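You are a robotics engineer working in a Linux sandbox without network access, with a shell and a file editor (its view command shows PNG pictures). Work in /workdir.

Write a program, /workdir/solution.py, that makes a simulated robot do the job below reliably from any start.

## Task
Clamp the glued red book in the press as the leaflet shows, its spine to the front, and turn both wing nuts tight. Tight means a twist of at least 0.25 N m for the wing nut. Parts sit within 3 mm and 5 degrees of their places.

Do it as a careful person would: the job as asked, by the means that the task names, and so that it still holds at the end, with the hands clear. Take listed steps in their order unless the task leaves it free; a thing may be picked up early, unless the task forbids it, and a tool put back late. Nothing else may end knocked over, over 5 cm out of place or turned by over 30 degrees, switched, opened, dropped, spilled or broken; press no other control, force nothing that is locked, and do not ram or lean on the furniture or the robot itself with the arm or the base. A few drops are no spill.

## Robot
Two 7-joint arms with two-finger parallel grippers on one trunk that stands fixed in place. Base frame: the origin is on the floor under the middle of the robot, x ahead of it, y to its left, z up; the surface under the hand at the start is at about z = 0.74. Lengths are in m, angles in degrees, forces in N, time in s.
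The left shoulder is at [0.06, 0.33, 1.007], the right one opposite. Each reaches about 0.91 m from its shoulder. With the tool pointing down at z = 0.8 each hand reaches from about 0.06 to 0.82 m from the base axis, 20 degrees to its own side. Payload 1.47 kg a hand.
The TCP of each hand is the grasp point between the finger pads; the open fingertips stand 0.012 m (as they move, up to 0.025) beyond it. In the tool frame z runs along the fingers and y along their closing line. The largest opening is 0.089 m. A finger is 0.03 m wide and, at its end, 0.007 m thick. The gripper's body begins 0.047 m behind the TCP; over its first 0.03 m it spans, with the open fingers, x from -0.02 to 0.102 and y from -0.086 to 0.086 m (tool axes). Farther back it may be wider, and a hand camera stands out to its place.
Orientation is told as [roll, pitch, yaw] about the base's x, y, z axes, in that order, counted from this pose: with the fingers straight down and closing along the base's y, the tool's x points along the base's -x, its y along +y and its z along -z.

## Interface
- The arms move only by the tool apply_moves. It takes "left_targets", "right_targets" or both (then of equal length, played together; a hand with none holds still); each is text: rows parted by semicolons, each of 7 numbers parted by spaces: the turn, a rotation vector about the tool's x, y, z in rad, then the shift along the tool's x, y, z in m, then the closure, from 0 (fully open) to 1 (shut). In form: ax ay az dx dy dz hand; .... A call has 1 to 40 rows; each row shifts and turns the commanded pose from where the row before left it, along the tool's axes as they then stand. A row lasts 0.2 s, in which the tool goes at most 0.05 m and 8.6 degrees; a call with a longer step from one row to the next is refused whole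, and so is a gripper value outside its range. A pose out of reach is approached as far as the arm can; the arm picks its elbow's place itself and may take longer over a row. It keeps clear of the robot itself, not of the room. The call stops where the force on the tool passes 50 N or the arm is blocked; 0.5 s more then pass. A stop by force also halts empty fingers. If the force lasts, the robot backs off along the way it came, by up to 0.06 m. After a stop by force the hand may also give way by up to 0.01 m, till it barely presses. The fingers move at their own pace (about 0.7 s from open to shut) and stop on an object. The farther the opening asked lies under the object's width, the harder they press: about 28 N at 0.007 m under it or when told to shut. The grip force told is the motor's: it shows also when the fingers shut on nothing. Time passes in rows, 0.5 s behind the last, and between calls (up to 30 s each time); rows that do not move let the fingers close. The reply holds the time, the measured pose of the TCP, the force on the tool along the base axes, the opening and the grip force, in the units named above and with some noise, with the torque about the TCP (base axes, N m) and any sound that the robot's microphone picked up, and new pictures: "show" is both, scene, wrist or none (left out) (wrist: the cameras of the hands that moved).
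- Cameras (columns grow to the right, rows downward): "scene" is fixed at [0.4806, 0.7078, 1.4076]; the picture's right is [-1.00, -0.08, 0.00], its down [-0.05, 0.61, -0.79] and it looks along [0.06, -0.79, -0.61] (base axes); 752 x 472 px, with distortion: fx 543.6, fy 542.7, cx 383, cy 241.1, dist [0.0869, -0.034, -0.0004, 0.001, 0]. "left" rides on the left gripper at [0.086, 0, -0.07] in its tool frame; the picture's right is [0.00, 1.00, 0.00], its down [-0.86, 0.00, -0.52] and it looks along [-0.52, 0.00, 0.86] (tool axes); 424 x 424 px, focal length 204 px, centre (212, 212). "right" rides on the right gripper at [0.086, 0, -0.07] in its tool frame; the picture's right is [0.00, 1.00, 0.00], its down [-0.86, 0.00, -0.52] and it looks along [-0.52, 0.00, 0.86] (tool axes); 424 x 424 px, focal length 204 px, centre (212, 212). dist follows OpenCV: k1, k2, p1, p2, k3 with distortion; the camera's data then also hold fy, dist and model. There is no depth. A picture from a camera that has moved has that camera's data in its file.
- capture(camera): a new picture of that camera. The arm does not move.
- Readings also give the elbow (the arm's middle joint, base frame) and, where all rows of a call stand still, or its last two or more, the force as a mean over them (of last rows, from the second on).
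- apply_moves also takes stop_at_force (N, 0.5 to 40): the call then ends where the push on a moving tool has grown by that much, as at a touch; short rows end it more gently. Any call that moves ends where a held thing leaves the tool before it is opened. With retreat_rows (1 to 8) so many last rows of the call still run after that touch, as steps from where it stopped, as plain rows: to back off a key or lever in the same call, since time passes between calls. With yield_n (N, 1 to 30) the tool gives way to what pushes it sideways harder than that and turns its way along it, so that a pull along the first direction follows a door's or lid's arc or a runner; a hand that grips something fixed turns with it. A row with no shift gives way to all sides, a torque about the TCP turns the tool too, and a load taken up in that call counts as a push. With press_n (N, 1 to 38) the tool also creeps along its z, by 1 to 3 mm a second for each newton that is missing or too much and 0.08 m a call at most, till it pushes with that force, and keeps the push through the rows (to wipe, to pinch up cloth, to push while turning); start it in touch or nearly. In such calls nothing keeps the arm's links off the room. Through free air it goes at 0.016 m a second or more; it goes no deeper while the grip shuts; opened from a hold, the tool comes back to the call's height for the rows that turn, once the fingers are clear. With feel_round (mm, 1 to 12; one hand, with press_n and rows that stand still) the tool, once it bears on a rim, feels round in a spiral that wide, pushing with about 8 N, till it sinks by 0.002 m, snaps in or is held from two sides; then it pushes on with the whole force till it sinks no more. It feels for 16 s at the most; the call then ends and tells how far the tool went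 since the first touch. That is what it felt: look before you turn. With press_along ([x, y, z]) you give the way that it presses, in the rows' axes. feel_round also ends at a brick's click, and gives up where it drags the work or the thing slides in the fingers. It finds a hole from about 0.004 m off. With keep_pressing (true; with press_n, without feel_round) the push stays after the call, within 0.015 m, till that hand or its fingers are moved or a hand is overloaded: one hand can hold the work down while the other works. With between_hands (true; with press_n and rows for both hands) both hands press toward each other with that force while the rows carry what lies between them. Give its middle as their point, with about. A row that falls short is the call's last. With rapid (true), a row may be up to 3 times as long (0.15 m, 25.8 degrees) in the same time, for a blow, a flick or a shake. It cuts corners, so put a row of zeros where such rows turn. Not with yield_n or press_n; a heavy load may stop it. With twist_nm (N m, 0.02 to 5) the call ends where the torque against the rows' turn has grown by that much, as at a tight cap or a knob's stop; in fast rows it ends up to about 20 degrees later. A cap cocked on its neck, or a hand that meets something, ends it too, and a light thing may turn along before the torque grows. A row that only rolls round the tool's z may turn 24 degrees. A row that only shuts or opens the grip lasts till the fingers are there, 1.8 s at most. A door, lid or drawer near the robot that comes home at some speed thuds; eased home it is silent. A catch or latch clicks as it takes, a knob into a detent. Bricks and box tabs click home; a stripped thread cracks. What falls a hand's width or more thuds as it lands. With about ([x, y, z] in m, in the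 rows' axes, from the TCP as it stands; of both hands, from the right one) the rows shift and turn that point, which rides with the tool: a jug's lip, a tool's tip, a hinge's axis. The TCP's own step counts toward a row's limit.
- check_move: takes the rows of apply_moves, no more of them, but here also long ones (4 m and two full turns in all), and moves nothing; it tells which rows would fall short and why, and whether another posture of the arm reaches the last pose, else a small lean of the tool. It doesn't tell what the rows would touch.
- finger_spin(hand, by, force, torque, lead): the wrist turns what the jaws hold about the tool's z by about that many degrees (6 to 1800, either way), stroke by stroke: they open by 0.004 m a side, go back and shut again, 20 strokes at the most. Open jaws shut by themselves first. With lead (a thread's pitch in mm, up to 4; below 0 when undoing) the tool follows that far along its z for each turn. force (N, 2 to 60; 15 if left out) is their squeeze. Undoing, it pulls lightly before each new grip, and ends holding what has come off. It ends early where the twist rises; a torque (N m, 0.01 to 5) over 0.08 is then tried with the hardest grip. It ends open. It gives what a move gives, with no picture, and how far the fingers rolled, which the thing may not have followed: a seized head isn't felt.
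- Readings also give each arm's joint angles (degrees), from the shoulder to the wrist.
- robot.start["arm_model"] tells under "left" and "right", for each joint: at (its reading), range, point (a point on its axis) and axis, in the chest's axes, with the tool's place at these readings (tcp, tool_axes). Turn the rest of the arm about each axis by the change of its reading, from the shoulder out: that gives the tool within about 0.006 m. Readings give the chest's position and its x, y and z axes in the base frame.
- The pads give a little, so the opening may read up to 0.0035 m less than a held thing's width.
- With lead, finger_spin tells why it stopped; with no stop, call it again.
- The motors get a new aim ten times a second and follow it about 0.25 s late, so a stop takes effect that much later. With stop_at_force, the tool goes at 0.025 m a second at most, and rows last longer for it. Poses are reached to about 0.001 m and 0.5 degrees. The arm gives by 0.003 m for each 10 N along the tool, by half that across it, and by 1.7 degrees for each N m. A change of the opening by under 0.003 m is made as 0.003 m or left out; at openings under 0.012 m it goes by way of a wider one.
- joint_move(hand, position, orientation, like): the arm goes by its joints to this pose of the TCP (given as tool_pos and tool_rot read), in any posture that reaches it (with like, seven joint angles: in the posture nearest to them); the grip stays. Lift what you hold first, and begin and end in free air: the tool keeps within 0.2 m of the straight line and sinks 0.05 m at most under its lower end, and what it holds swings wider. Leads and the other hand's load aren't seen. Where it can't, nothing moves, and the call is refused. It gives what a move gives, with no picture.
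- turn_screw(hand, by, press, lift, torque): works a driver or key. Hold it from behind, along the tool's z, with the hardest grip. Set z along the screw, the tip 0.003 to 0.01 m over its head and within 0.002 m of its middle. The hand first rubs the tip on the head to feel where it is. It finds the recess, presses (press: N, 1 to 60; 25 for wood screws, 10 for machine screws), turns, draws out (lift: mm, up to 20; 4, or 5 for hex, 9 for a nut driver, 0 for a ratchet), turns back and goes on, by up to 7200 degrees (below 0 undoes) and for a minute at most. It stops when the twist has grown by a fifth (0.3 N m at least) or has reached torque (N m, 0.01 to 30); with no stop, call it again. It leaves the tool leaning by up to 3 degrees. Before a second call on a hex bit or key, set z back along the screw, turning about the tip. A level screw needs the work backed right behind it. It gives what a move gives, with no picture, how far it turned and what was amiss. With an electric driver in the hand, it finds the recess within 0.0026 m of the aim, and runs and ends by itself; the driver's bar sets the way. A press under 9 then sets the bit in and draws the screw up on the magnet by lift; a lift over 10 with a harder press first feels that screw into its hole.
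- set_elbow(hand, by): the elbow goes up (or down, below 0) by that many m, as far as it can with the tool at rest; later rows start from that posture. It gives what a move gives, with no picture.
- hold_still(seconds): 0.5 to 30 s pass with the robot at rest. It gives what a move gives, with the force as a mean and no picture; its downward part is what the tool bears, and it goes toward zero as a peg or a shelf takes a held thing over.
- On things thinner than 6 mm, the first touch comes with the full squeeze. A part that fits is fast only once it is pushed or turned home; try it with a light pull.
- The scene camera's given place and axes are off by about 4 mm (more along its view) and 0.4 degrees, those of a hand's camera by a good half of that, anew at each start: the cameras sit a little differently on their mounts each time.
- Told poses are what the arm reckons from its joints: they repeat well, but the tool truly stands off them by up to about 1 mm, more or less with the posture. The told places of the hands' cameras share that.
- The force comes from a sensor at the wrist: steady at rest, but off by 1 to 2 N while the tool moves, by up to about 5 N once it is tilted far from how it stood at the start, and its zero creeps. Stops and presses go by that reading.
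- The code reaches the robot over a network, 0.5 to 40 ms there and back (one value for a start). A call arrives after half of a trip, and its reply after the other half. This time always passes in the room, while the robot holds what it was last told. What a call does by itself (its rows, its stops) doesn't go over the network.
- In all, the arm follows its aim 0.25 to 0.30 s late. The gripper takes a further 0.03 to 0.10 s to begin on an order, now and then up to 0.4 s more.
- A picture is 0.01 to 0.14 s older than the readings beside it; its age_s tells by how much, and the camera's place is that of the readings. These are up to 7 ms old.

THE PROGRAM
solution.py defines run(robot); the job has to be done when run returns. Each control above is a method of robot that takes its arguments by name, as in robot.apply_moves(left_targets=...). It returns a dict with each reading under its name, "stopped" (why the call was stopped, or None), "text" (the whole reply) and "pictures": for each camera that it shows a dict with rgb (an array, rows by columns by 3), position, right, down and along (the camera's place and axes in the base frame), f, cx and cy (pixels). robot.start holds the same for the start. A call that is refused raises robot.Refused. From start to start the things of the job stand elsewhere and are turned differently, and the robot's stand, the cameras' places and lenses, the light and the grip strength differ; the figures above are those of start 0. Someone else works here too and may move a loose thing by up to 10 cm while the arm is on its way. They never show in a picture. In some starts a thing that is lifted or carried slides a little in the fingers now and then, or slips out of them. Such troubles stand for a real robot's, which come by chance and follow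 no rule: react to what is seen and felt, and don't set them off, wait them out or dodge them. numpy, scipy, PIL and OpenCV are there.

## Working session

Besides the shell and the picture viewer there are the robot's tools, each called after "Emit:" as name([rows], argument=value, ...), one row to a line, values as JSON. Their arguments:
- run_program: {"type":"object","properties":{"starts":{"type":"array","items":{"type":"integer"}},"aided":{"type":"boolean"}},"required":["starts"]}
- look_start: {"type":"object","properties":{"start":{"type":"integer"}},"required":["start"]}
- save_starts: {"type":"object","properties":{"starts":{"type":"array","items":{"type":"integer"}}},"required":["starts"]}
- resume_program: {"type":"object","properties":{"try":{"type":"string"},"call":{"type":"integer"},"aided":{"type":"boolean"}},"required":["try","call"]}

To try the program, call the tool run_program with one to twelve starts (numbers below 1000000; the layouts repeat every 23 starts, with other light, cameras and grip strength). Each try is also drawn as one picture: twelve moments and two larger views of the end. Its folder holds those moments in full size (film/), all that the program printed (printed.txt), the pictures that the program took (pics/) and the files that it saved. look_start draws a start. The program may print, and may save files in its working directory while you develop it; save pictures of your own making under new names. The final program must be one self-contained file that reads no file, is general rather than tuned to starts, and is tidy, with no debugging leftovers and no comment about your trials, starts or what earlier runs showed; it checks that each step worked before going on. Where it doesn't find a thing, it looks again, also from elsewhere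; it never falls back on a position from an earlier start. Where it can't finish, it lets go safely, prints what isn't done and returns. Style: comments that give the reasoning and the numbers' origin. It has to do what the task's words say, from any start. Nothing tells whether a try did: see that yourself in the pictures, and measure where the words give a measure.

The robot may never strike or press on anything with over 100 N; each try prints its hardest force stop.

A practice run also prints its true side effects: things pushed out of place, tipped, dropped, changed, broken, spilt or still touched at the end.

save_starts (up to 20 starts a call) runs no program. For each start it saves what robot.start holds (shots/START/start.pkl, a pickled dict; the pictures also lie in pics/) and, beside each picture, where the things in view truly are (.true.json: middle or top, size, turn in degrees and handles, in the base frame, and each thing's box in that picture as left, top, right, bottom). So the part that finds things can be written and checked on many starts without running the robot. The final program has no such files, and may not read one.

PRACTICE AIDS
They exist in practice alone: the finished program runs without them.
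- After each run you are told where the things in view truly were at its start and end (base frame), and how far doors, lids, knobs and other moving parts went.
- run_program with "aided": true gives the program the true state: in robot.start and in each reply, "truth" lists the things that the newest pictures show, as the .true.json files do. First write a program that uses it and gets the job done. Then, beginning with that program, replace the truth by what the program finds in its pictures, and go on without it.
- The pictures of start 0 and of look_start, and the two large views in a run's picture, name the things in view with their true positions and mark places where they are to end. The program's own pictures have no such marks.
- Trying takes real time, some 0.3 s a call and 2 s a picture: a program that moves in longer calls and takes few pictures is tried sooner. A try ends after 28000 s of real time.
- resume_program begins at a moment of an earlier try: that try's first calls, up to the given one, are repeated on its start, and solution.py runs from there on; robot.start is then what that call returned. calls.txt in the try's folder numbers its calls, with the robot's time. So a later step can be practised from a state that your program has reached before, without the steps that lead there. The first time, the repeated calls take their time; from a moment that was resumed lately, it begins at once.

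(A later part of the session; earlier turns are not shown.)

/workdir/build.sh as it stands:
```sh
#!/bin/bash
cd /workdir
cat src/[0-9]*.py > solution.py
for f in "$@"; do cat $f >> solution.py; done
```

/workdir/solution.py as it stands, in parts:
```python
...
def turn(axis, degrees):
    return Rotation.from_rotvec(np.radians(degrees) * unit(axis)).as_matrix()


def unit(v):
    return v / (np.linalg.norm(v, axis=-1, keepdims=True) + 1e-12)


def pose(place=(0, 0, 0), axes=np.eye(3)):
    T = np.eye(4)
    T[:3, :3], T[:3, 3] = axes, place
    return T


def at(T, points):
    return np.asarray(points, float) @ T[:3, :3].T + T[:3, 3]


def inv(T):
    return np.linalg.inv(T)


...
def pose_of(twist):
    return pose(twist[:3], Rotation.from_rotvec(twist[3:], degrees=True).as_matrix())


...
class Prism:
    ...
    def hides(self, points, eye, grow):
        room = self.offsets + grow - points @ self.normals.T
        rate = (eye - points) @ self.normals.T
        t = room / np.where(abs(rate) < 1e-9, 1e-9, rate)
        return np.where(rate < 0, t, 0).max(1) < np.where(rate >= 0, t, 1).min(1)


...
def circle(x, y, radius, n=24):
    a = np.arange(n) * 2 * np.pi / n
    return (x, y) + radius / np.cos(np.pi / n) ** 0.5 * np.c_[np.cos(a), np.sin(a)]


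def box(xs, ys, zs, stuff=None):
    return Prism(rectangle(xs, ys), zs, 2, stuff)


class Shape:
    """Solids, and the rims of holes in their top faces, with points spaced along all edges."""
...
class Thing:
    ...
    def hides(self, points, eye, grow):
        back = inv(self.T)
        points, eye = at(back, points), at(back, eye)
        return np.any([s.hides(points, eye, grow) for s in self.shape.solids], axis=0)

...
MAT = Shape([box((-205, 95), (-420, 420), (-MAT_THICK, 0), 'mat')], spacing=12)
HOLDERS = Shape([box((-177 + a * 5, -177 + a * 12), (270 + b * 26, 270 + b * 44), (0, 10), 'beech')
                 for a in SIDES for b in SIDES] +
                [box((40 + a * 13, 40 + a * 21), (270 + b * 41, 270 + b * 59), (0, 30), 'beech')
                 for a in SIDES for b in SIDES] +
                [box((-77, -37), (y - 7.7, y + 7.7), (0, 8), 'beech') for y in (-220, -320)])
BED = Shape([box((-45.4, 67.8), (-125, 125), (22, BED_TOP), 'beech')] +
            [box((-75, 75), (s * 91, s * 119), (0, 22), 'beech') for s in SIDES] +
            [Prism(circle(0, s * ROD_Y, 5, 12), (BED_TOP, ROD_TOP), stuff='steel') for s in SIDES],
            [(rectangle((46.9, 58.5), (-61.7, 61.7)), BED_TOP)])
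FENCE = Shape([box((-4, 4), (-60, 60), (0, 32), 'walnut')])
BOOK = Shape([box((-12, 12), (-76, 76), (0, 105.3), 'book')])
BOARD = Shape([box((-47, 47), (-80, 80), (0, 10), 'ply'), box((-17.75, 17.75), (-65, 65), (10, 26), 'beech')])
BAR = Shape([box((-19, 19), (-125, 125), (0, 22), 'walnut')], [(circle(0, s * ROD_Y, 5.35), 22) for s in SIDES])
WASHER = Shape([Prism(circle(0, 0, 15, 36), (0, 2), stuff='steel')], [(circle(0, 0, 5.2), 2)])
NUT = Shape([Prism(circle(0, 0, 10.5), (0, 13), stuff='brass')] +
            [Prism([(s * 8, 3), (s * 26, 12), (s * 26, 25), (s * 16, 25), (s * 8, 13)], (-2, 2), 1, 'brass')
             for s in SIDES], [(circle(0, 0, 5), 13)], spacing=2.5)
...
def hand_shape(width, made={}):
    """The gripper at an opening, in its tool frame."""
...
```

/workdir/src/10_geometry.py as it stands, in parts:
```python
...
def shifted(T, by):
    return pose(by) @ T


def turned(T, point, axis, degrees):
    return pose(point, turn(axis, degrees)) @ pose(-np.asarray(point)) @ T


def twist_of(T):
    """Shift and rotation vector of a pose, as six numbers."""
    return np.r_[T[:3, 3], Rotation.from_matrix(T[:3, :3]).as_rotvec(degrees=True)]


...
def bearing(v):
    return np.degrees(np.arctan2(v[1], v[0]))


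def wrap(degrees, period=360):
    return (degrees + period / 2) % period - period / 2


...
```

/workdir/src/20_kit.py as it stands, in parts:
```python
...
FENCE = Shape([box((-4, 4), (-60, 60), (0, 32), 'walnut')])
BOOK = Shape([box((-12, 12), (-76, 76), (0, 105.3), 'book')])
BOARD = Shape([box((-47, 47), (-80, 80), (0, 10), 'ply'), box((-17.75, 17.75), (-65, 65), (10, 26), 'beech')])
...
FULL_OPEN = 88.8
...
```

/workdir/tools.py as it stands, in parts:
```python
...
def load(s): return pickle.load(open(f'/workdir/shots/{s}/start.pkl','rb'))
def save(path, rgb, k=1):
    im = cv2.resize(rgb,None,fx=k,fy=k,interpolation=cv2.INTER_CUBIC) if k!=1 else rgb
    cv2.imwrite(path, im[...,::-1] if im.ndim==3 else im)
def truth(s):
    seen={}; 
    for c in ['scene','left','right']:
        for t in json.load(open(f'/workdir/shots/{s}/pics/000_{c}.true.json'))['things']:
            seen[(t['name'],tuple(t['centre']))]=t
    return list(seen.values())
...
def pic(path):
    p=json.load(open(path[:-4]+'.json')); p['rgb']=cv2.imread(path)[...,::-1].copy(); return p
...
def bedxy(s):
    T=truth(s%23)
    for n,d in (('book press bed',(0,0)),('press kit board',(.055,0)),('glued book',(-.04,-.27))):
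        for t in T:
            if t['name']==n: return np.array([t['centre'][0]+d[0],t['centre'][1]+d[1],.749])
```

```bash
cd /workdir && cat > src/30_vision.py <<'E'


# ---------------------------------------------------------------------------- pictures

PALETTE = {}


class View:
    """A picture of a hand's camera, with the place it was taken from."""

    def __init__(self, picture, hand):
        axes = np.array([picture['right'], picture['down'], picture['along']]).T
        self.told = pose(np.array(picture['position']) * 1000, Rotation.from_matrix(axes).as_matrix())
        self.hand = hand
        self.gripper = Thing('hand', hand_shape(round(hand.width)), hand.T)
        self.focal = picture['f']
        self.centre = np.array([picture['cx'], picture['cy']]) - 0.5
        self.rgb = cv2.GaussianBlur(picture['rgb'].astype(np.float32), (0, 0), 0.6)
        self.size = self.rgb.shape[0]

    @property
    def camera(self):
        return self.told @ self.hand.mount

    def project(self, points):
        c = at(inv(self.camera), points)
        return c[:, :2] / np.maximum(c[:, 2:], 1) * self.focal + self.centre

    def outline(self, things, only=None):
        """Mask of the pixels that these things cover."""
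        mask = np.zeros((self.size, self.size), np.uint8)
        for thing in things:
            for solid in thing.shape.solids:
                if only and solid.stuff != only:
                    continue
                ends = at(inv(self.camera) @ thing.T, [e[:2] for e in solid.edges])
                ends = np.vstack([ends, ends[:, ::-1]])
                a, b = ends[ends[:, 0, 2] > 5].transpose(1, 0, 2)
                # Edges that pass the camera are cut off just before it.
                c = a + (b - a) * np.minimum(1, (a[:, 2:] - 5) / np.maximum(a[:, 2:] - b[:, 2:], 1e-9))
                c = np.vstack([a, c])
                if len(c):
                    px = (c[:, :2] / c[:, 2:] * self.focal + self.centre) * 8
                    cv2.fillConvexPoly(mask, cv2.convexHull(px.round().astype(np.int32)), 1, shift=3)
        return mask
E
./build.sh
cat > dev.py <<'E'
"""offline helpers for the final program's vision"""
import tools, pickle, glob, json, os
from solution import *
import solution as S
np.set_printoptions(suppress=True,precision=2,linewidth=170)
MOUNT=pose((86,0,-70),Rotation.from_matrix(np.array([[0,1,0],[-.857,0,-.515],[-.515,0,.857]]).T).as_matrix())
class FH:
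    def __init__(s,side,cal=np.zeros(6)): s.side=side; s.mount=pose_of(np.array(cal,float)); s.width=88.8; s.white=None
def view_of(p,hand,width=88.8):
    if isinstance(p,str): p=tools.pic(p)
    C=Rotation.from_matrix(np.array([p['right'],p['down'],p['along']]).T).as_matrix()
    hand.T=pose(np.array(p['position'])*1e3,C)@inv(MOUNT);hand.width=width
    v=View(p,hand);v.raw=p['rgb'];return v
def true_things(s):
    b=tools.bedxy(s)*1e3;out=[Thing('mat',MAT,pose(b)),Thing('holders',HOLDERS,pose(b)),Thing('bed',BED,pose(b))]
    for t in tools.truth(s%23):
        c=np.array(t['centre'])*1e3;z=t['foot_top_z'][0]*1e3;n=t['name']
        sh={'fence strip':FENCE,'glued book':BOOK,'pressing board':BOARD,'cross bar':BAR,'washer':WASHER,'wing nut':NUT}.get(n)
        if sh is None: continue
        yaw=t['yaw']+(90 if sh in(FENCE,BOARD,BAR) else 0);T=pose((c[0],c[1],z),turn(Z,yaw))
        if sh is FENCE and t['foot_top_z'][1]*1e3-z<12: T=pose(c,turn(Z,yaw)@turn(Y,90))@pose((0,0,-16))
        out.append(Thing(n.split()[0 if sh is FENCE else -1],sh,T))
    return out
def overlay(v,things,k=2,crop=None):
    im=cv2.resize(v.raw,None,fx=k,fy=k,interpolation=cv2.INTER_CUBIC);eye=v.camera[:3,3]
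    for t in things:
        if t.T is None: continue
        sh=t.shape;P=at(t.T,sh.points);d=unit(at(inv(t.T),eye)-sh.points);a=(sh.face_a*d).sum(1)>0;b=(sh.face_b*d).sum(1)>0
        ok=((a^b)|(a&b&sh.crease))&(at(inv(v.camera),P)[:,2]>10)
        for o in things:
            if o.T is not None: ok&=~o.hides(P,eye,-.15)
        for u in v.project(P[ok]): cv2.circle(im,tuple(((u+.5)*k-.5).round().astype(int)),1 if k>2 else 0,(0,255,0) if t.name!='hand' else (0,255,255),-1)
    im=im[::-1,::-1]
    return (im[crop[1]*k:crop[3]*k,crop[0]*k:crop[2]*k] if crop else im).copy()
def grid(ims,out,cols):
    while len(ims)%cols: ims.append(ims[0]*0)
    tools.save(out,np.vstack([np.hstack(ims[i:i+cols]) for i in range(0,len(ims),cols)]))
E
python3 - <<'E'
from dev import *
c=pickle.load(open('m1.pkl','rb'))[1];R=FH('right',c['right'])
ims=[]
for f,w in (('runs/013_start1/pics/284_right.png',19.5),('runs/013_start1/pics/273_right.png',45),('runs/005_start1/pics/000_right.png',88.8)):
    v=view_of(f,R,w);ims.append(overlay(v,[v.gripper],2,(0,0,424,200)))
s=tools.load(1);p=s['pictures']['right'];T=pose(np.array(s['right_tool_pos'])*1e3,np.diag([-1.,1,-1]));print(s['right_tool_rot'],inv(T)@view_of(p,R).told)
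grid(ims,'v/a.png',2)
D={}
for s in range(23):
    th=true_things(s)
    for h in ('left','right'):
        v=view_of(tools.load(s)['pictures'][h],FH(h));er=lambda m,k=3:cv2.erode(m,np.ones((k,k),np.uint8))>0
        free=cv2.dilate(v.outline([v.gripper]),np.ones((15,15),np.uint8))==0
        M=[v.outline([t]) for t in th];L=np.log(v.rgb+8)
        mat=er(M[0],7)&free&(cv2.dilate(np.max(M[1:],0),np.ones((7,7),np.uint8))==0);w=np.median(L[mat],0);D.setdefault('white',[]).append(np.array([[w[0]-w[1],w[2]-w[1],w[1]]]))
        L=L-w;F=np.dstack([L[...,0]-L[...,1],L[...,2]-L[...,1],L[...,1]]);D.setdefault('mat',[]).append(F[mat])
        for i,t in enumerate(th[2:],2):
            others=np.max(M[2:i]+M[i+1:],0)
            for st in {q.stuff for q in t.shape.solids}:
                m=v.outline([t],st)
                if st=='ply': m=m&~v.outline([t],'beech')
                D.setdefault(t.name+' '+st,[]).append(F[er(m&1)&free&(others==0)])
        tb=er(v.outline([Thing('t',Shape([box((-235,80),(430,480),(-10,-9)),box((-235,80),(-480,-430),(-10,-9))]),th[0].T)]))&free;D.setdefault('table',[]).append(F[tb])
for k,v in D.items():
    A=np.vstack(v);m=np.array([np.median(a,0) for a in v if len(a)]);print(f'{k:14s}',len(A),np.percentile(A,10,0),np.median(A,0),np.percentile(A,90,0),'sd of medians',m.std(0))
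E
```

```text
[0.0, 0.0, 0.0] [[  0.    -0.86  -0.52  86.3 ]
 [  1.     0.    -0.     0.5 ]
 [  0.    -0.52   0.86 -70.3 ]
 [  0.     0.     0.     1.  ]]
white          46 [-0.12 -0.02  4.47] [-0.08  0.03  4.57] [-0.04  0.07  4.71] sd of medians [0.04 0.03 0.11]
mat            801428 [-0.01 -0.01 -0.16] [0. 0. 0.] [0.01 0.01 0.1 ] sd of medians [0. 0. 0.]
bed steel      6659 [ 0.05 -0.13  0.28] [ 0.08 -0.05  0.53] [ 0.14 -0.02  0.84] sd of medians [0.02 0.03 0.08]
bed beech      135128 [ 0.23 -0.38 -0.25] [ 0.27 -0.32  0.31] [ 0.31 -0.27  0.46] sd of medians [0.01 0.01 0.08]
fence walnut   18795 [ 0.2  -0.35 -1.06] [ 0.33 -0.23 -0.62] [ 0.42 -0.11 -0.19] sd of medians [0.05 0.05 0.22]
book book      95409 [ 0.14 -0.25 -1.23] [ 0.92 -0.11 -1.  ] [ 1.04 -0.07 -0.11] sd of medians [0.15 0.03 0.18]
board beech    32487 [ 0.23 -0.4  -0.25] [ 0.26 -0.33  0.29] [ 0.3  -0.29  0.43] sd of medians [0.01 0.02 0.15]
board ply      44723 [ 0.16 -0.31 -0.12] [ 0.17 -0.27  0.35] [ 0.19 -0.24  0.49] sd of medians [0.01 0.03 0.16]
bar walnut     48721 [ 0.21 -0.3  -1.13] [ 0.3  -0.19 -0.28] [ 0.41 -0.12 -0.07] sd of medians [0.03 0.03 0.16]
washer steel   5832 [ 0.02 -0.11  0.21] [ 0.04 -0.04  0.52] [ 0.11 -0.02  0.72] sd of medians [0.02 0.02 0.22]
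nut brass      8372 [ 0.13 -1.11 -0.91] [ 0.24 -0.7  -0.2 ] [ 0.32 -0.26  0.32] sd of medians [0.02 0.09 0.23]
table          94359 [ 0.2  -0.31  0.2 ] [ 0.22 -0.29  0.31] [ 0.24 -0.27  0.41] sd of medians [0.01 0.01 0.05]
```

View /workdir/v/a.png

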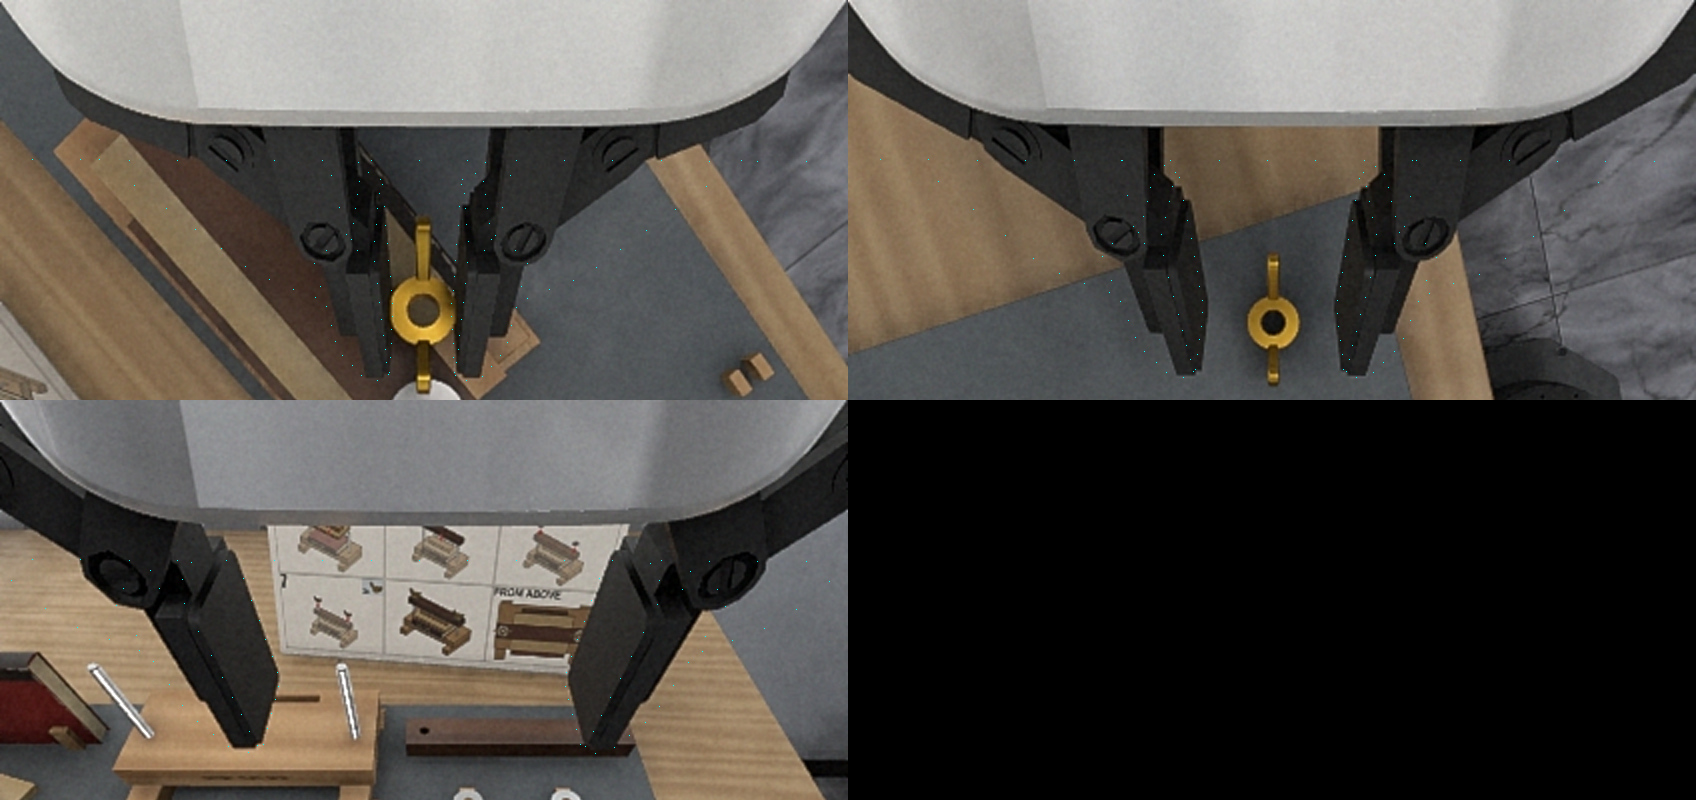

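```bash
cd /workdir && cat > src/30_vision.py <<'E'


# ---------------------------------------------------------------------------- pictures

# Each material's hue (degrees), saturation and lightness, in logarithms against the grey mat.
WOOD = ((-66, -41), (0.17, 0.58), (-0.55, 9))
TINTS = {'beech': WOOD, 'ply': WOOD,
         'walnut': ((-44, -16), (0.15, 0.68), (-9, 0.12)),
         'red': ((-20, 15), (0.55, 9), (-9, 9)),
         'brass': ((-88, -60), (0.48, 9), (-9, 9)),
         'mat': ((-999, 999), (-9, 0.13), (-0.9, 9))}


class View:
    """A picture of a hand's camera, with the place it was taken from."""

    def __init__(self, picture, hand):
        axes = np.array([picture['right'], picture['down'], picture['along']]).T
        self.told = pose(np.array(picture['position']) * 1000, Rotation.from_matrix(axes).as_matrix())
        self.hand = hand
        self.gripper = Thing('hand', hand_shape(round(hand.width)), hand.T)
        self.focal = picture['f']
        self.centre = np.array([picture['cx'], picture['cy']]) - 0.5
        self.rgb = cv2.GaussianBlur(picture['rgb'].astype(np.float32), (0, 0), 0.6)
        self.size = self.rgb.shape[0]
        self.free = cv2.dilate(self.outline([self.gripper]), np.ones((5, 5), np.uint8)) == 0
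        self.balance(self.free)

    def balance(self, region):
        """Take the greyish pixels of a region for grey, to undo the camera's exposure and cast."""
        log = np.log(self.rgb + 8)
        sample = log[region]
        sample = sample[abs(sample[:, 0] - sample[:, 2] + 0.11) < 0.22]
        if len(sample) < 500:
            sample = log[region] * 0 + (4.49, 4.57, 4.6)
        red, green, blue = np.moveaxis(log - np.median(sample, 0), 2, 0)
        self.colour = np.degrees(np.arctan2(blue - green, red - green)), np.hypot(blue - green, red - green), green
        self.maps = {}

    def likeness(self, stuff):
        """How much each pixel looks like a material, from 0 to 1."""
        if stuff not in self.maps:
            ramps = [np.clip(np.minimum(v - lo, hi - v) / soft + 0.5, 0, 1)
                     for v, (lo, hi), soft in zip(self.colour, TINTS[stuff], (7, 0.1, 0.3))]
            self.maps[stuff] = np.prod(ramps, axis=0).astype(np.float32)
        return self.maps[stuff]

    @property
    def camera(self):
        return self.told @ self.hand.mount

    def project(self, points):
        c = at(inv(self.camera), points)
        return c[:, :2] / np.maximum(c[:, 2:], 1) * self.focal + self.centre

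    def outline(self, things):
        """Mask of the pixels that these things cover."""
        mask = np.zeros((self.size, self.size), np.uint8)
        for thing in things:
            T = inv(self.camera) @ thing.T
            for solid in thing.shape.solids:
                ends = at(T, [e[:2] for e in solid.edges])
                ends = np.vstack([ends, ends[:, ::-1]])
                a, b = ends[ends[:, 0, 2] > 5].transpose(1, 0, 2)
                if len(a):
                    # Edges that pass the camera are cut off just before it.
                    cut = a + (b - a) * np.minimum(1, (a[:, 2:] - 5) / np.maximum(a[:, 2:] - b[:, 2:], 1e-9))
                    px = (cut[:, :2] / cut[:, 2:] * self.focal + self.centre) * 8
                    cv2.fillConvexPoly(mask, cv2.convexHull(px.round().astype(np.int32)), 1, shift=3)
        return mask

    def edges_of(self, thing, others):
        """The points of a thing's edges that should show, and which of them are on its outline."""
        shape, eye = thing.shape, self.camera[:3, 3]
        sight = unit(at(inv(thing.T), eye) - shape.points)
        a, b = (shape.face_a * sight).sum(1), (shape.face_b * sight).sum(1)
        rim = (a > 0) ^ (b > 0)
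        # A crease beside a face seen edge on is too near the next edge to be told from it.
        index = np.flatnonzero(rim | shape.crease & (np.minimum(a, b) > 0.2))
        points = at(thing.T, shape.points[index])
        px = self.project(points).round().astype(int)
        ok = ((px > 5) & (px < self.size - 6)).all(1) & (at(inv(self.camera), points)[:, 2] > 25)
        ok[ok] = self.free[px[ok, 1], px[ok, 0]] | ~self.gripper.hides(points[ok], eye, 1)
        for other in {thing, *others}:
            ok[ok] = ~other.hides(points[ok], eye, -0.2)
        return index[ok], rim[index[ok]]

    def match(self, thing, index, rim, reach):
        """Look across each edge, up to reach pixels, for where it lies in the picture.

        Gives the points, the pixels they are off by, how those change as a point moves, and which were found.
        """
        shape, R = thing.shape, thing.T[:3, :3]
        points = at(thing.T, shape.points[index])
        px = self.project(points)
        slope = np.stack([self.project(points + e * 0.01) - px for e in (X, Y, Z)], axis=2) / 0.01
        along = unit(np.einsum('nij,nj->ni', slope, shape.tangents[index] @ R.T))
        across = along[:, ::-1] * [1, -1]
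        gain = np.einsum('ni,nij->nj', across, slope)
        outward = np.where((gain * ((shape.face_a + shape.face_b)[index] @ R.T)).sum(1) < 0, -1, 1)[:, None]
        across, gain = across * outward, gain * outward

        steps = np.arange(-reach - 2, reach + 2.01, 0.5)
        grid = (px[:, None, None] + steps[:, None, None] * across[:, None, None] +
                np.array([-1, 0, 1])[:, None] * along[:, None, None]).astype(np.float32).reshape(len(px), -1, 2)

        def profile(image):
            return cv2.remap(image, grid, None, cv2.INTER_CUBIC).reshape(len(px), len(steps), 3, -1).mean(2)

        rgb = profile(self.rgb)
        step = np.linalg.norm(rgb[:, 2:] - rgb[:, :-2], axis=2)
        before, here, after = step[:, 2:-4], step[:, 3:-3], step[:, 4:-2]
        contrast = here / (rgb[:, 4:-4].mean(2) + 40)
        score = np.sqrt(contrast) * np.exp(-0.5 * (steps[4:-4] / (0.6 * reach)) ** 2)
        score *= (here > before) & (here >= after) & (contrast > 0.035)
        for stuff in TINTS.keys() & set(shape.stuff[index]):
            # On its outline the thing's own material should end.
            like = profile(self.likeness(stuff))[..., 0]
            chosen = rim & (shape.stuff[index] == stuff)
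            score[chosen] *= np.exp(like[:, :-8] - like[:, 8:])[chosen]
        best = np.arange(len(px)), score.argmax(1)
        bend = np.minimum(before[best] - 2 * here[best] + after[best], -1e-6)
        miss = steps[4:-4][best[1]] + 0.25 * (before[best] - after[best]) / bend
        return points, miss, gain, score[best] > 0


def fit(views, free, others, reaches=(6, 4, 2.5, 2), hands=()):
    """Move things until their edges lie on those in the pictures; gives the share of each thing's that do.

    free tells for each thing how far it may be off: three shifts and three turns in its own axes.
    The mounts of the cameras of the given hands are fitted along with them.
    """
    things = list(free)
    start = [t.T for t in things] + [h.mount for h in hands]
    spread = np.concatenate([*free.values(), *[(2.5, 2.5, 5, 0.25, 0.25, 0.25)] * len(hands)])
    moved = np.zeros(len(spread))
    for reach in reaches:
        rows, misses = [np.zeros((0, len(spread)))], [[]]
        owner, seen = [[]], np.zeros(len(things))
        for view, (i, thing) in itertools.product(views, enumerate(things)):
            index, rim = view.edges_of(thing, [*things, *others])
            seen[i] += len(index)
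            if not len(index):
                continue
            points, miss, gain, found = view.match(thing, index, rim, reach)
            J = np.zeros((len(points), len(spread)))
            movers = [(i, thing.T, 1)] + [(len(things) + k, view.camera, -1) for k, h in enumerate(hands) if h is view.hand]
            for k, T, sign in movers:
                J[:, 6 * k:6 * k + 6] = sign * np.c_[gain @ T[:3, :3], np.radians(np.cross(points - T[:3, 3], gain)) @ T[:3, :3]]
            rows.append(J[found])
            misses.append(miss[found])
            owner.append(np.full(found.sum(), i))
        J, miss, owner = np.vstack(rows), np.concatenate(misses), np.concatenate(owner)
        change = np.zeros(len(spread))
        for _ in range(8):
            # Neighbouring points err alike, so each counts as if it were good to a pixel only.
            weight = 1 / (1 + ((miss - J @ change) / (reach / 5)) ** 2)
            change = np.linalg.solve(J.T @ (J * weight[:, None]) + np.diag(spread ** -2.0),
                                     J.T @ (weight * miss) - moved / spread ** 2)
        moved += change
        poses = [T @ pose_of(m) for T, m in zip(start, moved.reshape(-1, 6))]
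        for thing, T in zip(things, poses):
            thing.T = T
        for hand, T in zip(hands, poses[len(things):]):
            hand.mount = T
    close = abs(miss - J @ change) < 0.9
    return [(close & (owner == i)).sum() / (seen[i] + 4) for i in range(len(things))]


def search(view, shape, rest, xs, ys, others, yaws, count=3):
    """The likeliest poses, best first, of a shape that lies like rest anywhere in xs by ys.

    The picture is mapped onto a level plane through the thing. There a shift of the thing is
    a shift of its outline, so one correlation tries all places of a tile for one yaw.
    """
    cell = 1.25 if shape.radius < 40 else 3.0
    eye, level = view.camera[:3, 3], at(rest, shape.middle)[2]
    half, slide = int((shape.radius * 1.15 + 12) / cell), int(min(50, np.ptp(xs) / 2) / cell)
    stuffs = TINTS.keys() & {s.stuff for s in shape.solids}
    like = np.max([view.likeness(s) for s in stuffs], axis=0) - 0.5 if stuffs else 0 * view.rgb[..., 0]
    open_ = (view.free & (view.outline(others) == 0)).astype(np.float32)
    ticks = np.arange(-half - slide, half + slide + 1) * cell
    found = []
    for x, y in itertools.product(*[np.linspace(*r, 2 * int(np.ceil(np.ptp(r) / 100)) + 1)[1::2] for r in (xs, ys)]):
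        gx, gy = np.meshgrid(x + ticks, y + ticks)
        grid = view.project(np.c_[gx.ravel(), gy.ravel(), np.full(gx.size, level)])
        grid = grid.astype(np.float32).reshape(*gx.shape, 2)
        shown, tint, rgb = (cv2.remap(im, grid, None, cv2.INTER_LINEAR) for im in (open_, like, view.rgb))
        if shown[half:-half, half:-half].mean() < 0.1:
            continue
        # Edges go in by twice their direction, so that it doesn't matter which side is the lighter.
        slope = sum((cv2.Sobel(c, -1, 1, 0) + 1j * cv2.Sobel(c, -1, 0, 1)) ** 2 for c in cv2.split(np.log(rgb + 40)))
        slope = slope / (abs(slope) + 0.25) * cv2.erode(shown, None)
        image = np.dstack([tint * shown, slope.real, slope.imag]).astype(np.float32)

        for yaw in yaws:
            T = pose((x, y, 0), turn(Z, yaw)) @ rest

            def flat(points):
                d = at(T, points) - eye
                return (eye[:2] + d[:, :2] * (level - eye[2]) / d[:, 2:] - (x, y)) / cell + half

            body = np.zeros((2 * half + 1,) * 2, np.uint8)
            for solid in shape.solids:
                cv2.fillConvexPoly(body, cv2.convexHull((flat(solid.corners) * 8).astype(np.int32)), 1, shift=3)
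            border = cv2.dilate(body, None, iterations=4) - body
            sight = at(inv(T), eye) - shape.points
            a, b = (shape.face_a * sight).sum(1) > 0, (shape.face_b * sight).sum(1) > 0
            shows = (a ^ b) | (a & b & shape.crease)
            px = flat(shape.points[shows])
            way = unit(flat(shape.points[shows] + shape.tangents[shows]) - px) @ [1, 1j]
            lines = np.zeros(body.shape, complex)
            np.add.at(lines, tuple(np.clip(px.round().astype(int), 0, 2 * half).T[::-1]), -way ** 2 / len(px))
            template = np.dstack([body / body.sum() - border / border.sum(), lines.real, lines.imag])
            score = cv2.matchTemplate(image, template.astype(np.float32), cv2.TM_CCORR)
            for _ in range(count):
                _, top, _, spot = cv2.minMaxLoc(score)
                found.append((top, shifted(T, (*(np.array(spot) - slide) * cell, 0))))
                cv2.circle(score, spot, int(18 / cell), -1, -1)
    best = []
    for score, T in sorted(found, key=lambda f: -f[0]):
        if all(np.linalg.norm((T - U)[:3, 3]) > 18 for _, U in best):
            best.append((score, T))
    return best[:count]
E
sed -i "s/(0, 105.3), 'book')/(0, 105.3), 'red')/" src/20_kit.py; ./build.sh
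python3 - <<'E'
from dev import *
c=pickle.load(open('m1.pkl','rb'))[1];R=FH('right',c['right'])
def cls(v):
    im=sum(v.likeness(k)[...,None]*np.array(c) for k,c in (('beech',(200,200,200)),('walnut',(0,200,0)),('red',(255,0,0)),('brass',(255,255,0)),('mat',(0,0,150))))
    im=np.clip(im,0,255).astype(np.uint8);e=v.free.astype(np.uint8);e=cv2.dilate(e,None)>e;raw=v.raw.copy();raw[e]=(0,255,255)
    return np.vstack([raw[::-1,::-1],im[::-1,::-1]])
ims=[cls(view_of(f,R,w)) for f,w in (('runs/013_start1/pics/284_right.png',19.5),('runs/013_start1/pics/273_right.png',45),('shots/5/pics/000_left.png',88.8),('shots/17/pics/000_left.png',88.8))]
grid(ims,'v/a.png',4)
E
```

```text
(no output)
```

View /workdir/v/a.png

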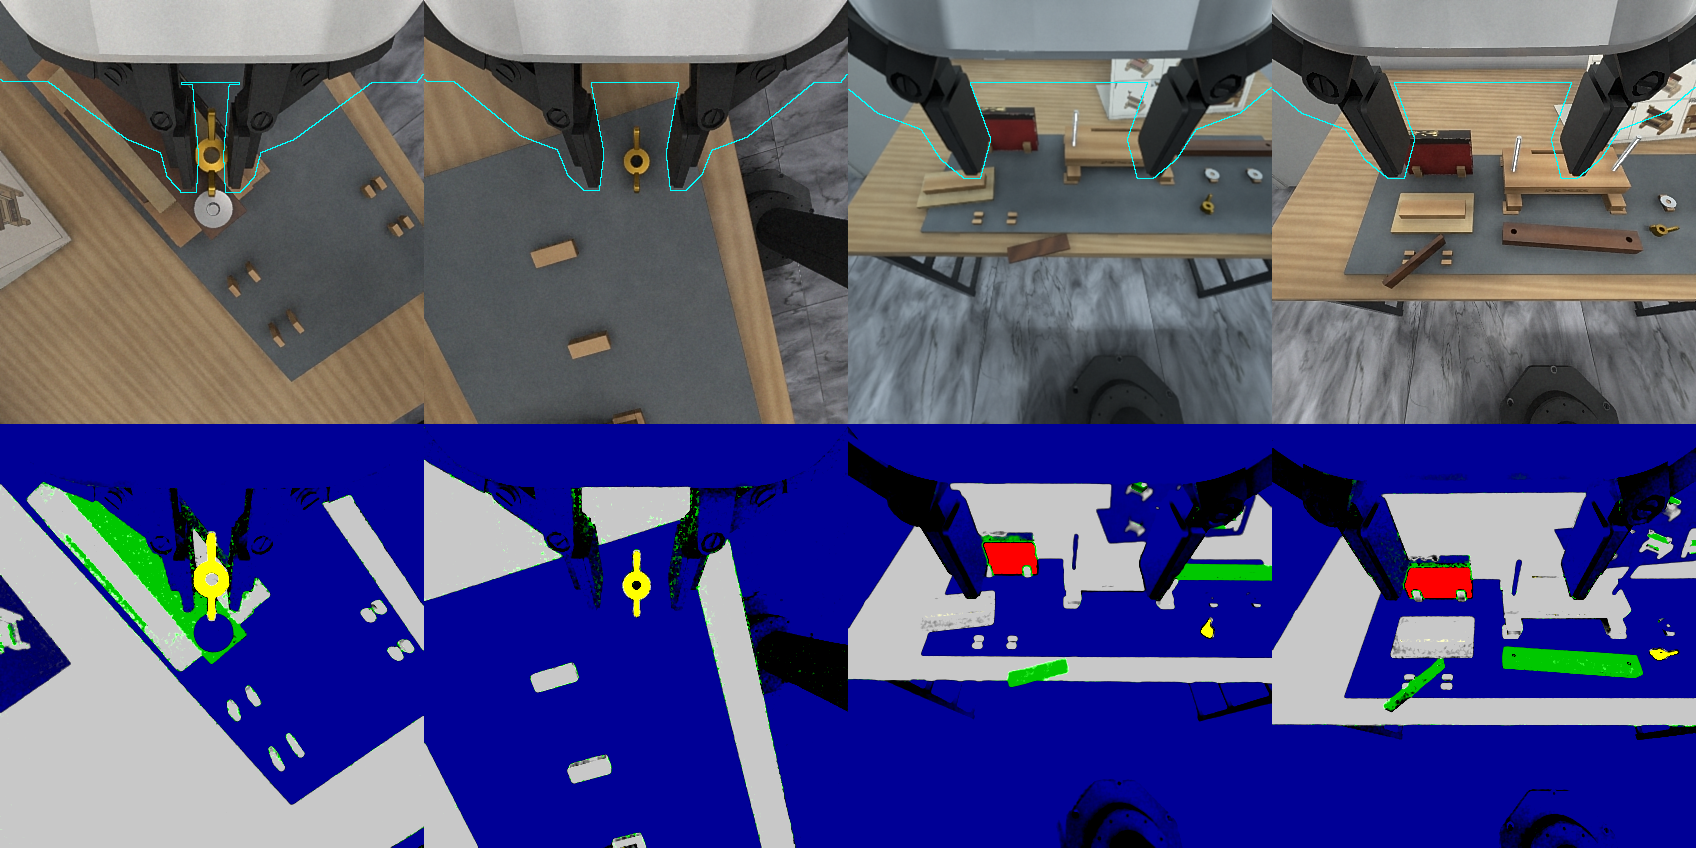

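```bash
cd /workdir && cat > t1.py <<'E'
from dev import *
import time
FLAT=(20,20,.3,.2,.2,10)
for s in range(23):
    t0=time.time();th=true_things(s);b=th[0].place
    V=[view_of(tools.load(s)['pictures'][h],FH(h)) for h in ('left','right')]
    C=[c for v in V for c in search(v,BED,pose((0,0,749)),(540,840),(-250,250),[],range(-12,13,6),2)]
    C.sort(key=lambda c:-c[0]);t1=time.time()
    bed=Thing('bed',BED,C[0][1]);q=fit(V,{bed:FLAT},[])
    print(s,' '.join(f'{c[0]:.2f}@{np.linalg.norm(c[1][:3,3]-b):.0f}' for c in C),twist_of(inv(th[0].T)@bed.T),np.array(q),f'{t1-t0:.1f} {time.time()-t1:.1f}')
E
python3 t1.py
```

```text
0 0.76@3 0.66@4 0.58@25 0.53@16 [ 0.6  -1.92 -0.64 -0.36 -0.07 -0.1 ] [0.86] 0.5 0.0
1 0.90@3 0.83@4 0.69@21 0.68@22 [ 2.06  0.88 -0.87 -0.01  0.03  0.  ] [0.79] 0.6 0.0
2 0.74@4 0.73@3 0.60@25 0.56@17 [ 0.61 -1.49  0.13 -0.06  0.04 -1.09] [0.68] 0.5 0.0
3 0.72@4 0.65@8 0.58@19 0.54@17 [ 3.91 -0.86 -0.13  0.07 -0.07  0.84] [0.62] 0.5 0.0
4 0.66@6 0.60@5 0.55@33 0.51@25 [ 4.6   2.76 -0.09 -0.02 -0.03  0.42] [0.64] 0.6 0.0
5 0.65@6 0.64@4 0.51@19 0.50@18 [ 2.19 -5.3  -0.34 -0.02 -0.1  -0.12] [0.76] 0.5 0.0
6 0.78@4 0.61@17 0.52@47 0.40@65 [-1.19 -0.32  0.12 -0.02 -0.11  0.28] [0.68] 0.6 0.0
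7 0.67@9 0.60@7 0.51@25 0.44@25 [ 1.02 -0.16 -0.06  0.02 -0.04  0.42] [0.8] 0.6 0.0
8 0.89@7 0.85@6 0.67@27 0.62@27 [-0.96  0.59 -0.02  0.24 -0.09  0.16] [0.82] 0.6 0.0
9 0.82@4 0.67@5 0.59@22 0.55@13 [-2.54 -1.36  0.05 -0.04  0.23 -0.12] [0.81] 0.6 0.0
10 0.86@6 0.77@6 0.66@27 0.64@25 [-0.19 -0.84  0.26  0.05  0.14  0.22] [0.81] 0.6 0.0
11 0.67@5 0.50@21 0.50@47 0.49@17 [-1.51  1.2  -0.11  0.17 -0.03  0.05] [0.77] 0.6 0.0
12 0.80@7 0.73@3 0.58@19 0.57@36 [-1.66 -0.56  0.03 -0.02 -0.   -0.41] [0.79] 0.5 0.0
13 0.64@3 0.50@47 0.49@47 0.41@65 [-0.44 -1.32 -0.53  0.05 -0.13 -0.25] [0.59] 0.5 0.0
14 0.87@3 0.74@2 0.63@22 0.54@16 [ 1.04  1.63 -0.05  0.24  0.06  0.48] [0.82] 0.6 0.0
15 0.54@48 0.54@17 0.47@21 0.44@47 [-42.31   5.75  -0.05   0.03   0.04  -5.19] [0.28] 0.5 0.0
16 0.79@3 0.69@3 0.60@16 0.51@19 [ 1.04 -1.82 -0.33 -0.15 -0.06  0.44] [0.85] 0.6 0.0
17 0.89@4 0.88@8 0.69@18 0.66@21 [ 1.67 -0.31  0.61 -0.35 -0.07  0.1 ] [0.68] 0.6 0.0
18 0.50@6 0.43@33 0.20@171 0.19@183 [-2.68 -2.86  0.08 -0.   -0.1  -0.24] [0.62] 0.5 0.0
19 0.82@8 0.70@17 0.47@17 0.46@47 [ 2.35  3.79  0.36  0.05 -0.18  0.01] [0.68] 0.5 0.0
20 0.77@1 0.69@2 0.57@19 0.55@20 [ 0.67 -3.56 -0.09 -0.01 -0.08  0.28] [0.76] 0.6 0.0
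21 0.75@3 0.68@7 0.55@21 0.51@24 [ 1.14  0.13  0.18 -0.08 -0.13 -0.09] [0.75] 0.6 0.0
22 0.84@6 0.66@6 0.61@25 0.55@17 [-2.73 -1.18  0.02 -0.    0.07 -0.3 ] [0.85] 0.5 0.0
```

```bash
cd /workdir && cat > src/40_arm.py <<'E'


# ---------------------------------------------------------------------------- an arm

DOWN = np.diag([-1.0, 1, -1])
# The wrist gets 649 mm from the shoulder. With the elbow quite straight the arm may bend the
# wrong way and stay so, hence a margin.
REACH = 644


class Trouble(Exception):
    """A step did not go as it should."""


def tool_axes(spin, lean=0, toward=0):
    """Fingers down, spun about the vertical, then leant so that they point toward a bearing."""
    return turn(turn(Z, toward) @ Y, -lean) @ turn(Z, spin) @ DOWN


def swing_of(R):
    """The rotation vector that leans the fingers from straight down to where they point."""
    return unit(np.cross(-Z, R[:, 2])) * np.degrees(np.arccos(np.clip(-R[2, 2], -1, 1)))


def between(A, B, step, degrees):
    """Evenly spaced poses from A, left out, to B."""
    move = twist_of(inv(A) @ B)
    n = int(max(np.linalg.norm(move[:3]) / step, np.linalg.norm(move[3:]) / degrees)) + 1
    return [A @ pose_of(move * i / n) for i in range(1, n + 1)]


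class Hand:
    def __init__(self, robot, side):
        self.robot, self.side, self.sign = robot, side, 1 if side == 'left' else -1
        self.shoulder = np.array(robot.start['chest position']) * 1000 + (60, self.sign * 330, 0)
        self.mount = np.eye(4)            # where the camera truly sits, from where it is told to
        self.load = self.hold = None      # the thing in the fingers, and its pose in the tool frame
        self.read(robot.start)
        self.aim, self.opening = self.T, FULL_OPEN

    def read(self, reply):
        def get(name):
            return np.array(reply[f'{self.side}_{name}'])

        self.T = pose(get('tool_pos') * 1000, Rotation.from_euler('xyz', get('tool_rot'), degrees=True).as_matrix() @ DOWN)
        self.width = float(get('gripper_width')) * 1000
        self.force, self.torque, self.joints = get('force'), get('wrist_torque'), get('joint angles')
        if self.load:
            self.load.T = self.T @ self.hold

    # What the arm can reach

    def azimuth(self, T):
        return bearing(T[:3, 3] - self.shoulder)

    def stretch(self, T):
        """Shoulder to wrist: the wrist lies 247 mm behind the TCP and 76 mm to the side."""
        d = T[:3, 3] - self.shoulder
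        along = d @ T[:3, 2]
        return np.hypot(np.sqrt(max(d @ d - along ** 2, 0)) - 76, along - 247)

    def eased(self, T, pivot=None, axis=None):
        """The pose, leant away from the shoulder just as far as it takes to reach it."""
        pivot = T[:3, 3] if pivot is None else pivot
        away = np.cross(T[:3, 2], T[:3, 3] - self.shoulder)
        axis = away if axis is None else axis * np.sign(axis @ away)
        for degrees in np.arange(0, 60, 0.25):
            U = turned(T, pivot, axis, degrees)
            if self.stretch(U) <= REACH:
                break
        return U

    def wind(self, T, near=180):
        """How far the last joint is wound up at a pose: it has about 20 to 340 degrees."""
        upright = Rotation.from_rotvec(-swing_of(T[:3, :3]), degrees=True).as_matrix() @ T[:3, :3]
        return near + wrap(self.sign * (bearing(-upright[:, 0]) - self.azimuth(T)) - near)

    def line(self, A, B, wound=180):
        """Poses from A to B that spin the way round that the last joint allows."""
        ends = [np.r_[T[:3, 3], swing_of(T[:3, :3]), self.azimuth(T) + self.sign * self.wind(T, near)]
                for T, near in ((A, wound), (B, 180))]
        d = ends[1] - ends[0]
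        n = int(max(np.linalg.norm(d[:3]) / 30, (np.linalg.norm(d[3:6]) + abs(d[6])) / 7)) + 1
        return [self.eased(pose(e[:3], Rotation.from_rotvec(e[3:6], degrees=True).as_matrix() @ tool_axes(e[6])))
                for e in np.linspace(*ends, n + 1)[1:]]

    # Moving

    def rows(self, poses, openings):
        steps = [twist_of(inv(A) @ B) for A, B in zip([self.aim, *poses], poses)]
        return ';'.join(' '.join(f'{v:.6f}' for v in (*np.radians(s[3:]), *s[:3] / 1000, 1 - w / FULL_OPEN))
                        for s, w in zip(steps, openings))

    def play(self, poses, opening=None, **stop):
        """Go through the poses; tells whether the stop asked for came about."""
        self.opening = self.opening if opening is None else min(opening, FULL_OPEN)
        for i in range(0, len(poses), 40):
            part = poses[i:i + 40]
            reply = self.robot.apply_moves(**{f'{self.side}_targets': self.rows(part, [self.opening] * len(part))}, **stop)
            self.read(reply)
            short = np.linalg.norm((self.T - part[-1])[:3, 3]) > 6 or 'out of reach' in reply['text']
            # Rows add to the commanded pose, which a stop sets back to where the tool is.
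            self.aim = self.T if reply['stopped'] or short else part[-1]
            if self.load and self.width < self.gripped - 4:
                name, self.load = self.load.name, None
                raise Trouble(f'the {name} slipped out of the fingers')
            if reply['stopped'] and stop:
                return True
            if reply['stopped'] or short:
                raise Trouble(f'the {self.side} arm did not get where it should')
        return False

    def move(self, T, step=20, **more):
        return self.play(between(self.aim, T, step, 6), **more)

    def settle(self, T):
        """Go to a pose nearby and take out the half millimetre that the joints' friction leaves."""
        self.move(T, 10)
        for _ in range(3):
            off = (T - self.T)[:3, 3]
            if np.linalg.norm(off) < 0.3:
                break
            self.move(shifted(self.aim, off))

    def grip(self, opening):
        self.play([self.aim], opening)

    def look(self):
        self.read(self.robot.hold_still(seconds=0.5))
        return View(self.robot.capture(camera=self.side)['pictures'][self.side], self)
E
cat > x_survey.py <<'E'

def run(robot):
    H=L,R=Hand(robot,'left'),Hand(robot,'right')
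    V=[View(robot.start['pictures'][h.side],h) for h in H]
    C=sorted([c for v in V for c in search(v,BED,pose((0,0,749)),(540,840),(-250,250),[],range(-12,13,6),1)],key=lambda c:-c[0])
    B=C[0][1][:3,3]
    def go(h,p,spin,lean,toward):
        T=pose(p,tool_axes(h.sign*spin,lean,h.sign*toward))
        h.play(h.line(h.aim,T,h.joints[6]+180));print(h.side,p,spin,h.joints,round(h.wind(h.T)-180))
    go(R,(380,-450,1000),90,0,0)
    for h in H:
        s=h.sign
        for (x,y,z),spin,lean,toward in (((-90,120,200),60,20,-70),((-70,0,200),160,35,-15),((-70,-60,210),250,15,60),((-110,270,200),180,25,0),((-110,330,170),90,25,-90)):
            go(h,B+(x,s*y,z),spin,lean,toward);h.look()
        go(h,(380,s*450,1000),90,0,0)
E
./build.sh x_survey.py
```

```text
(no output)
```

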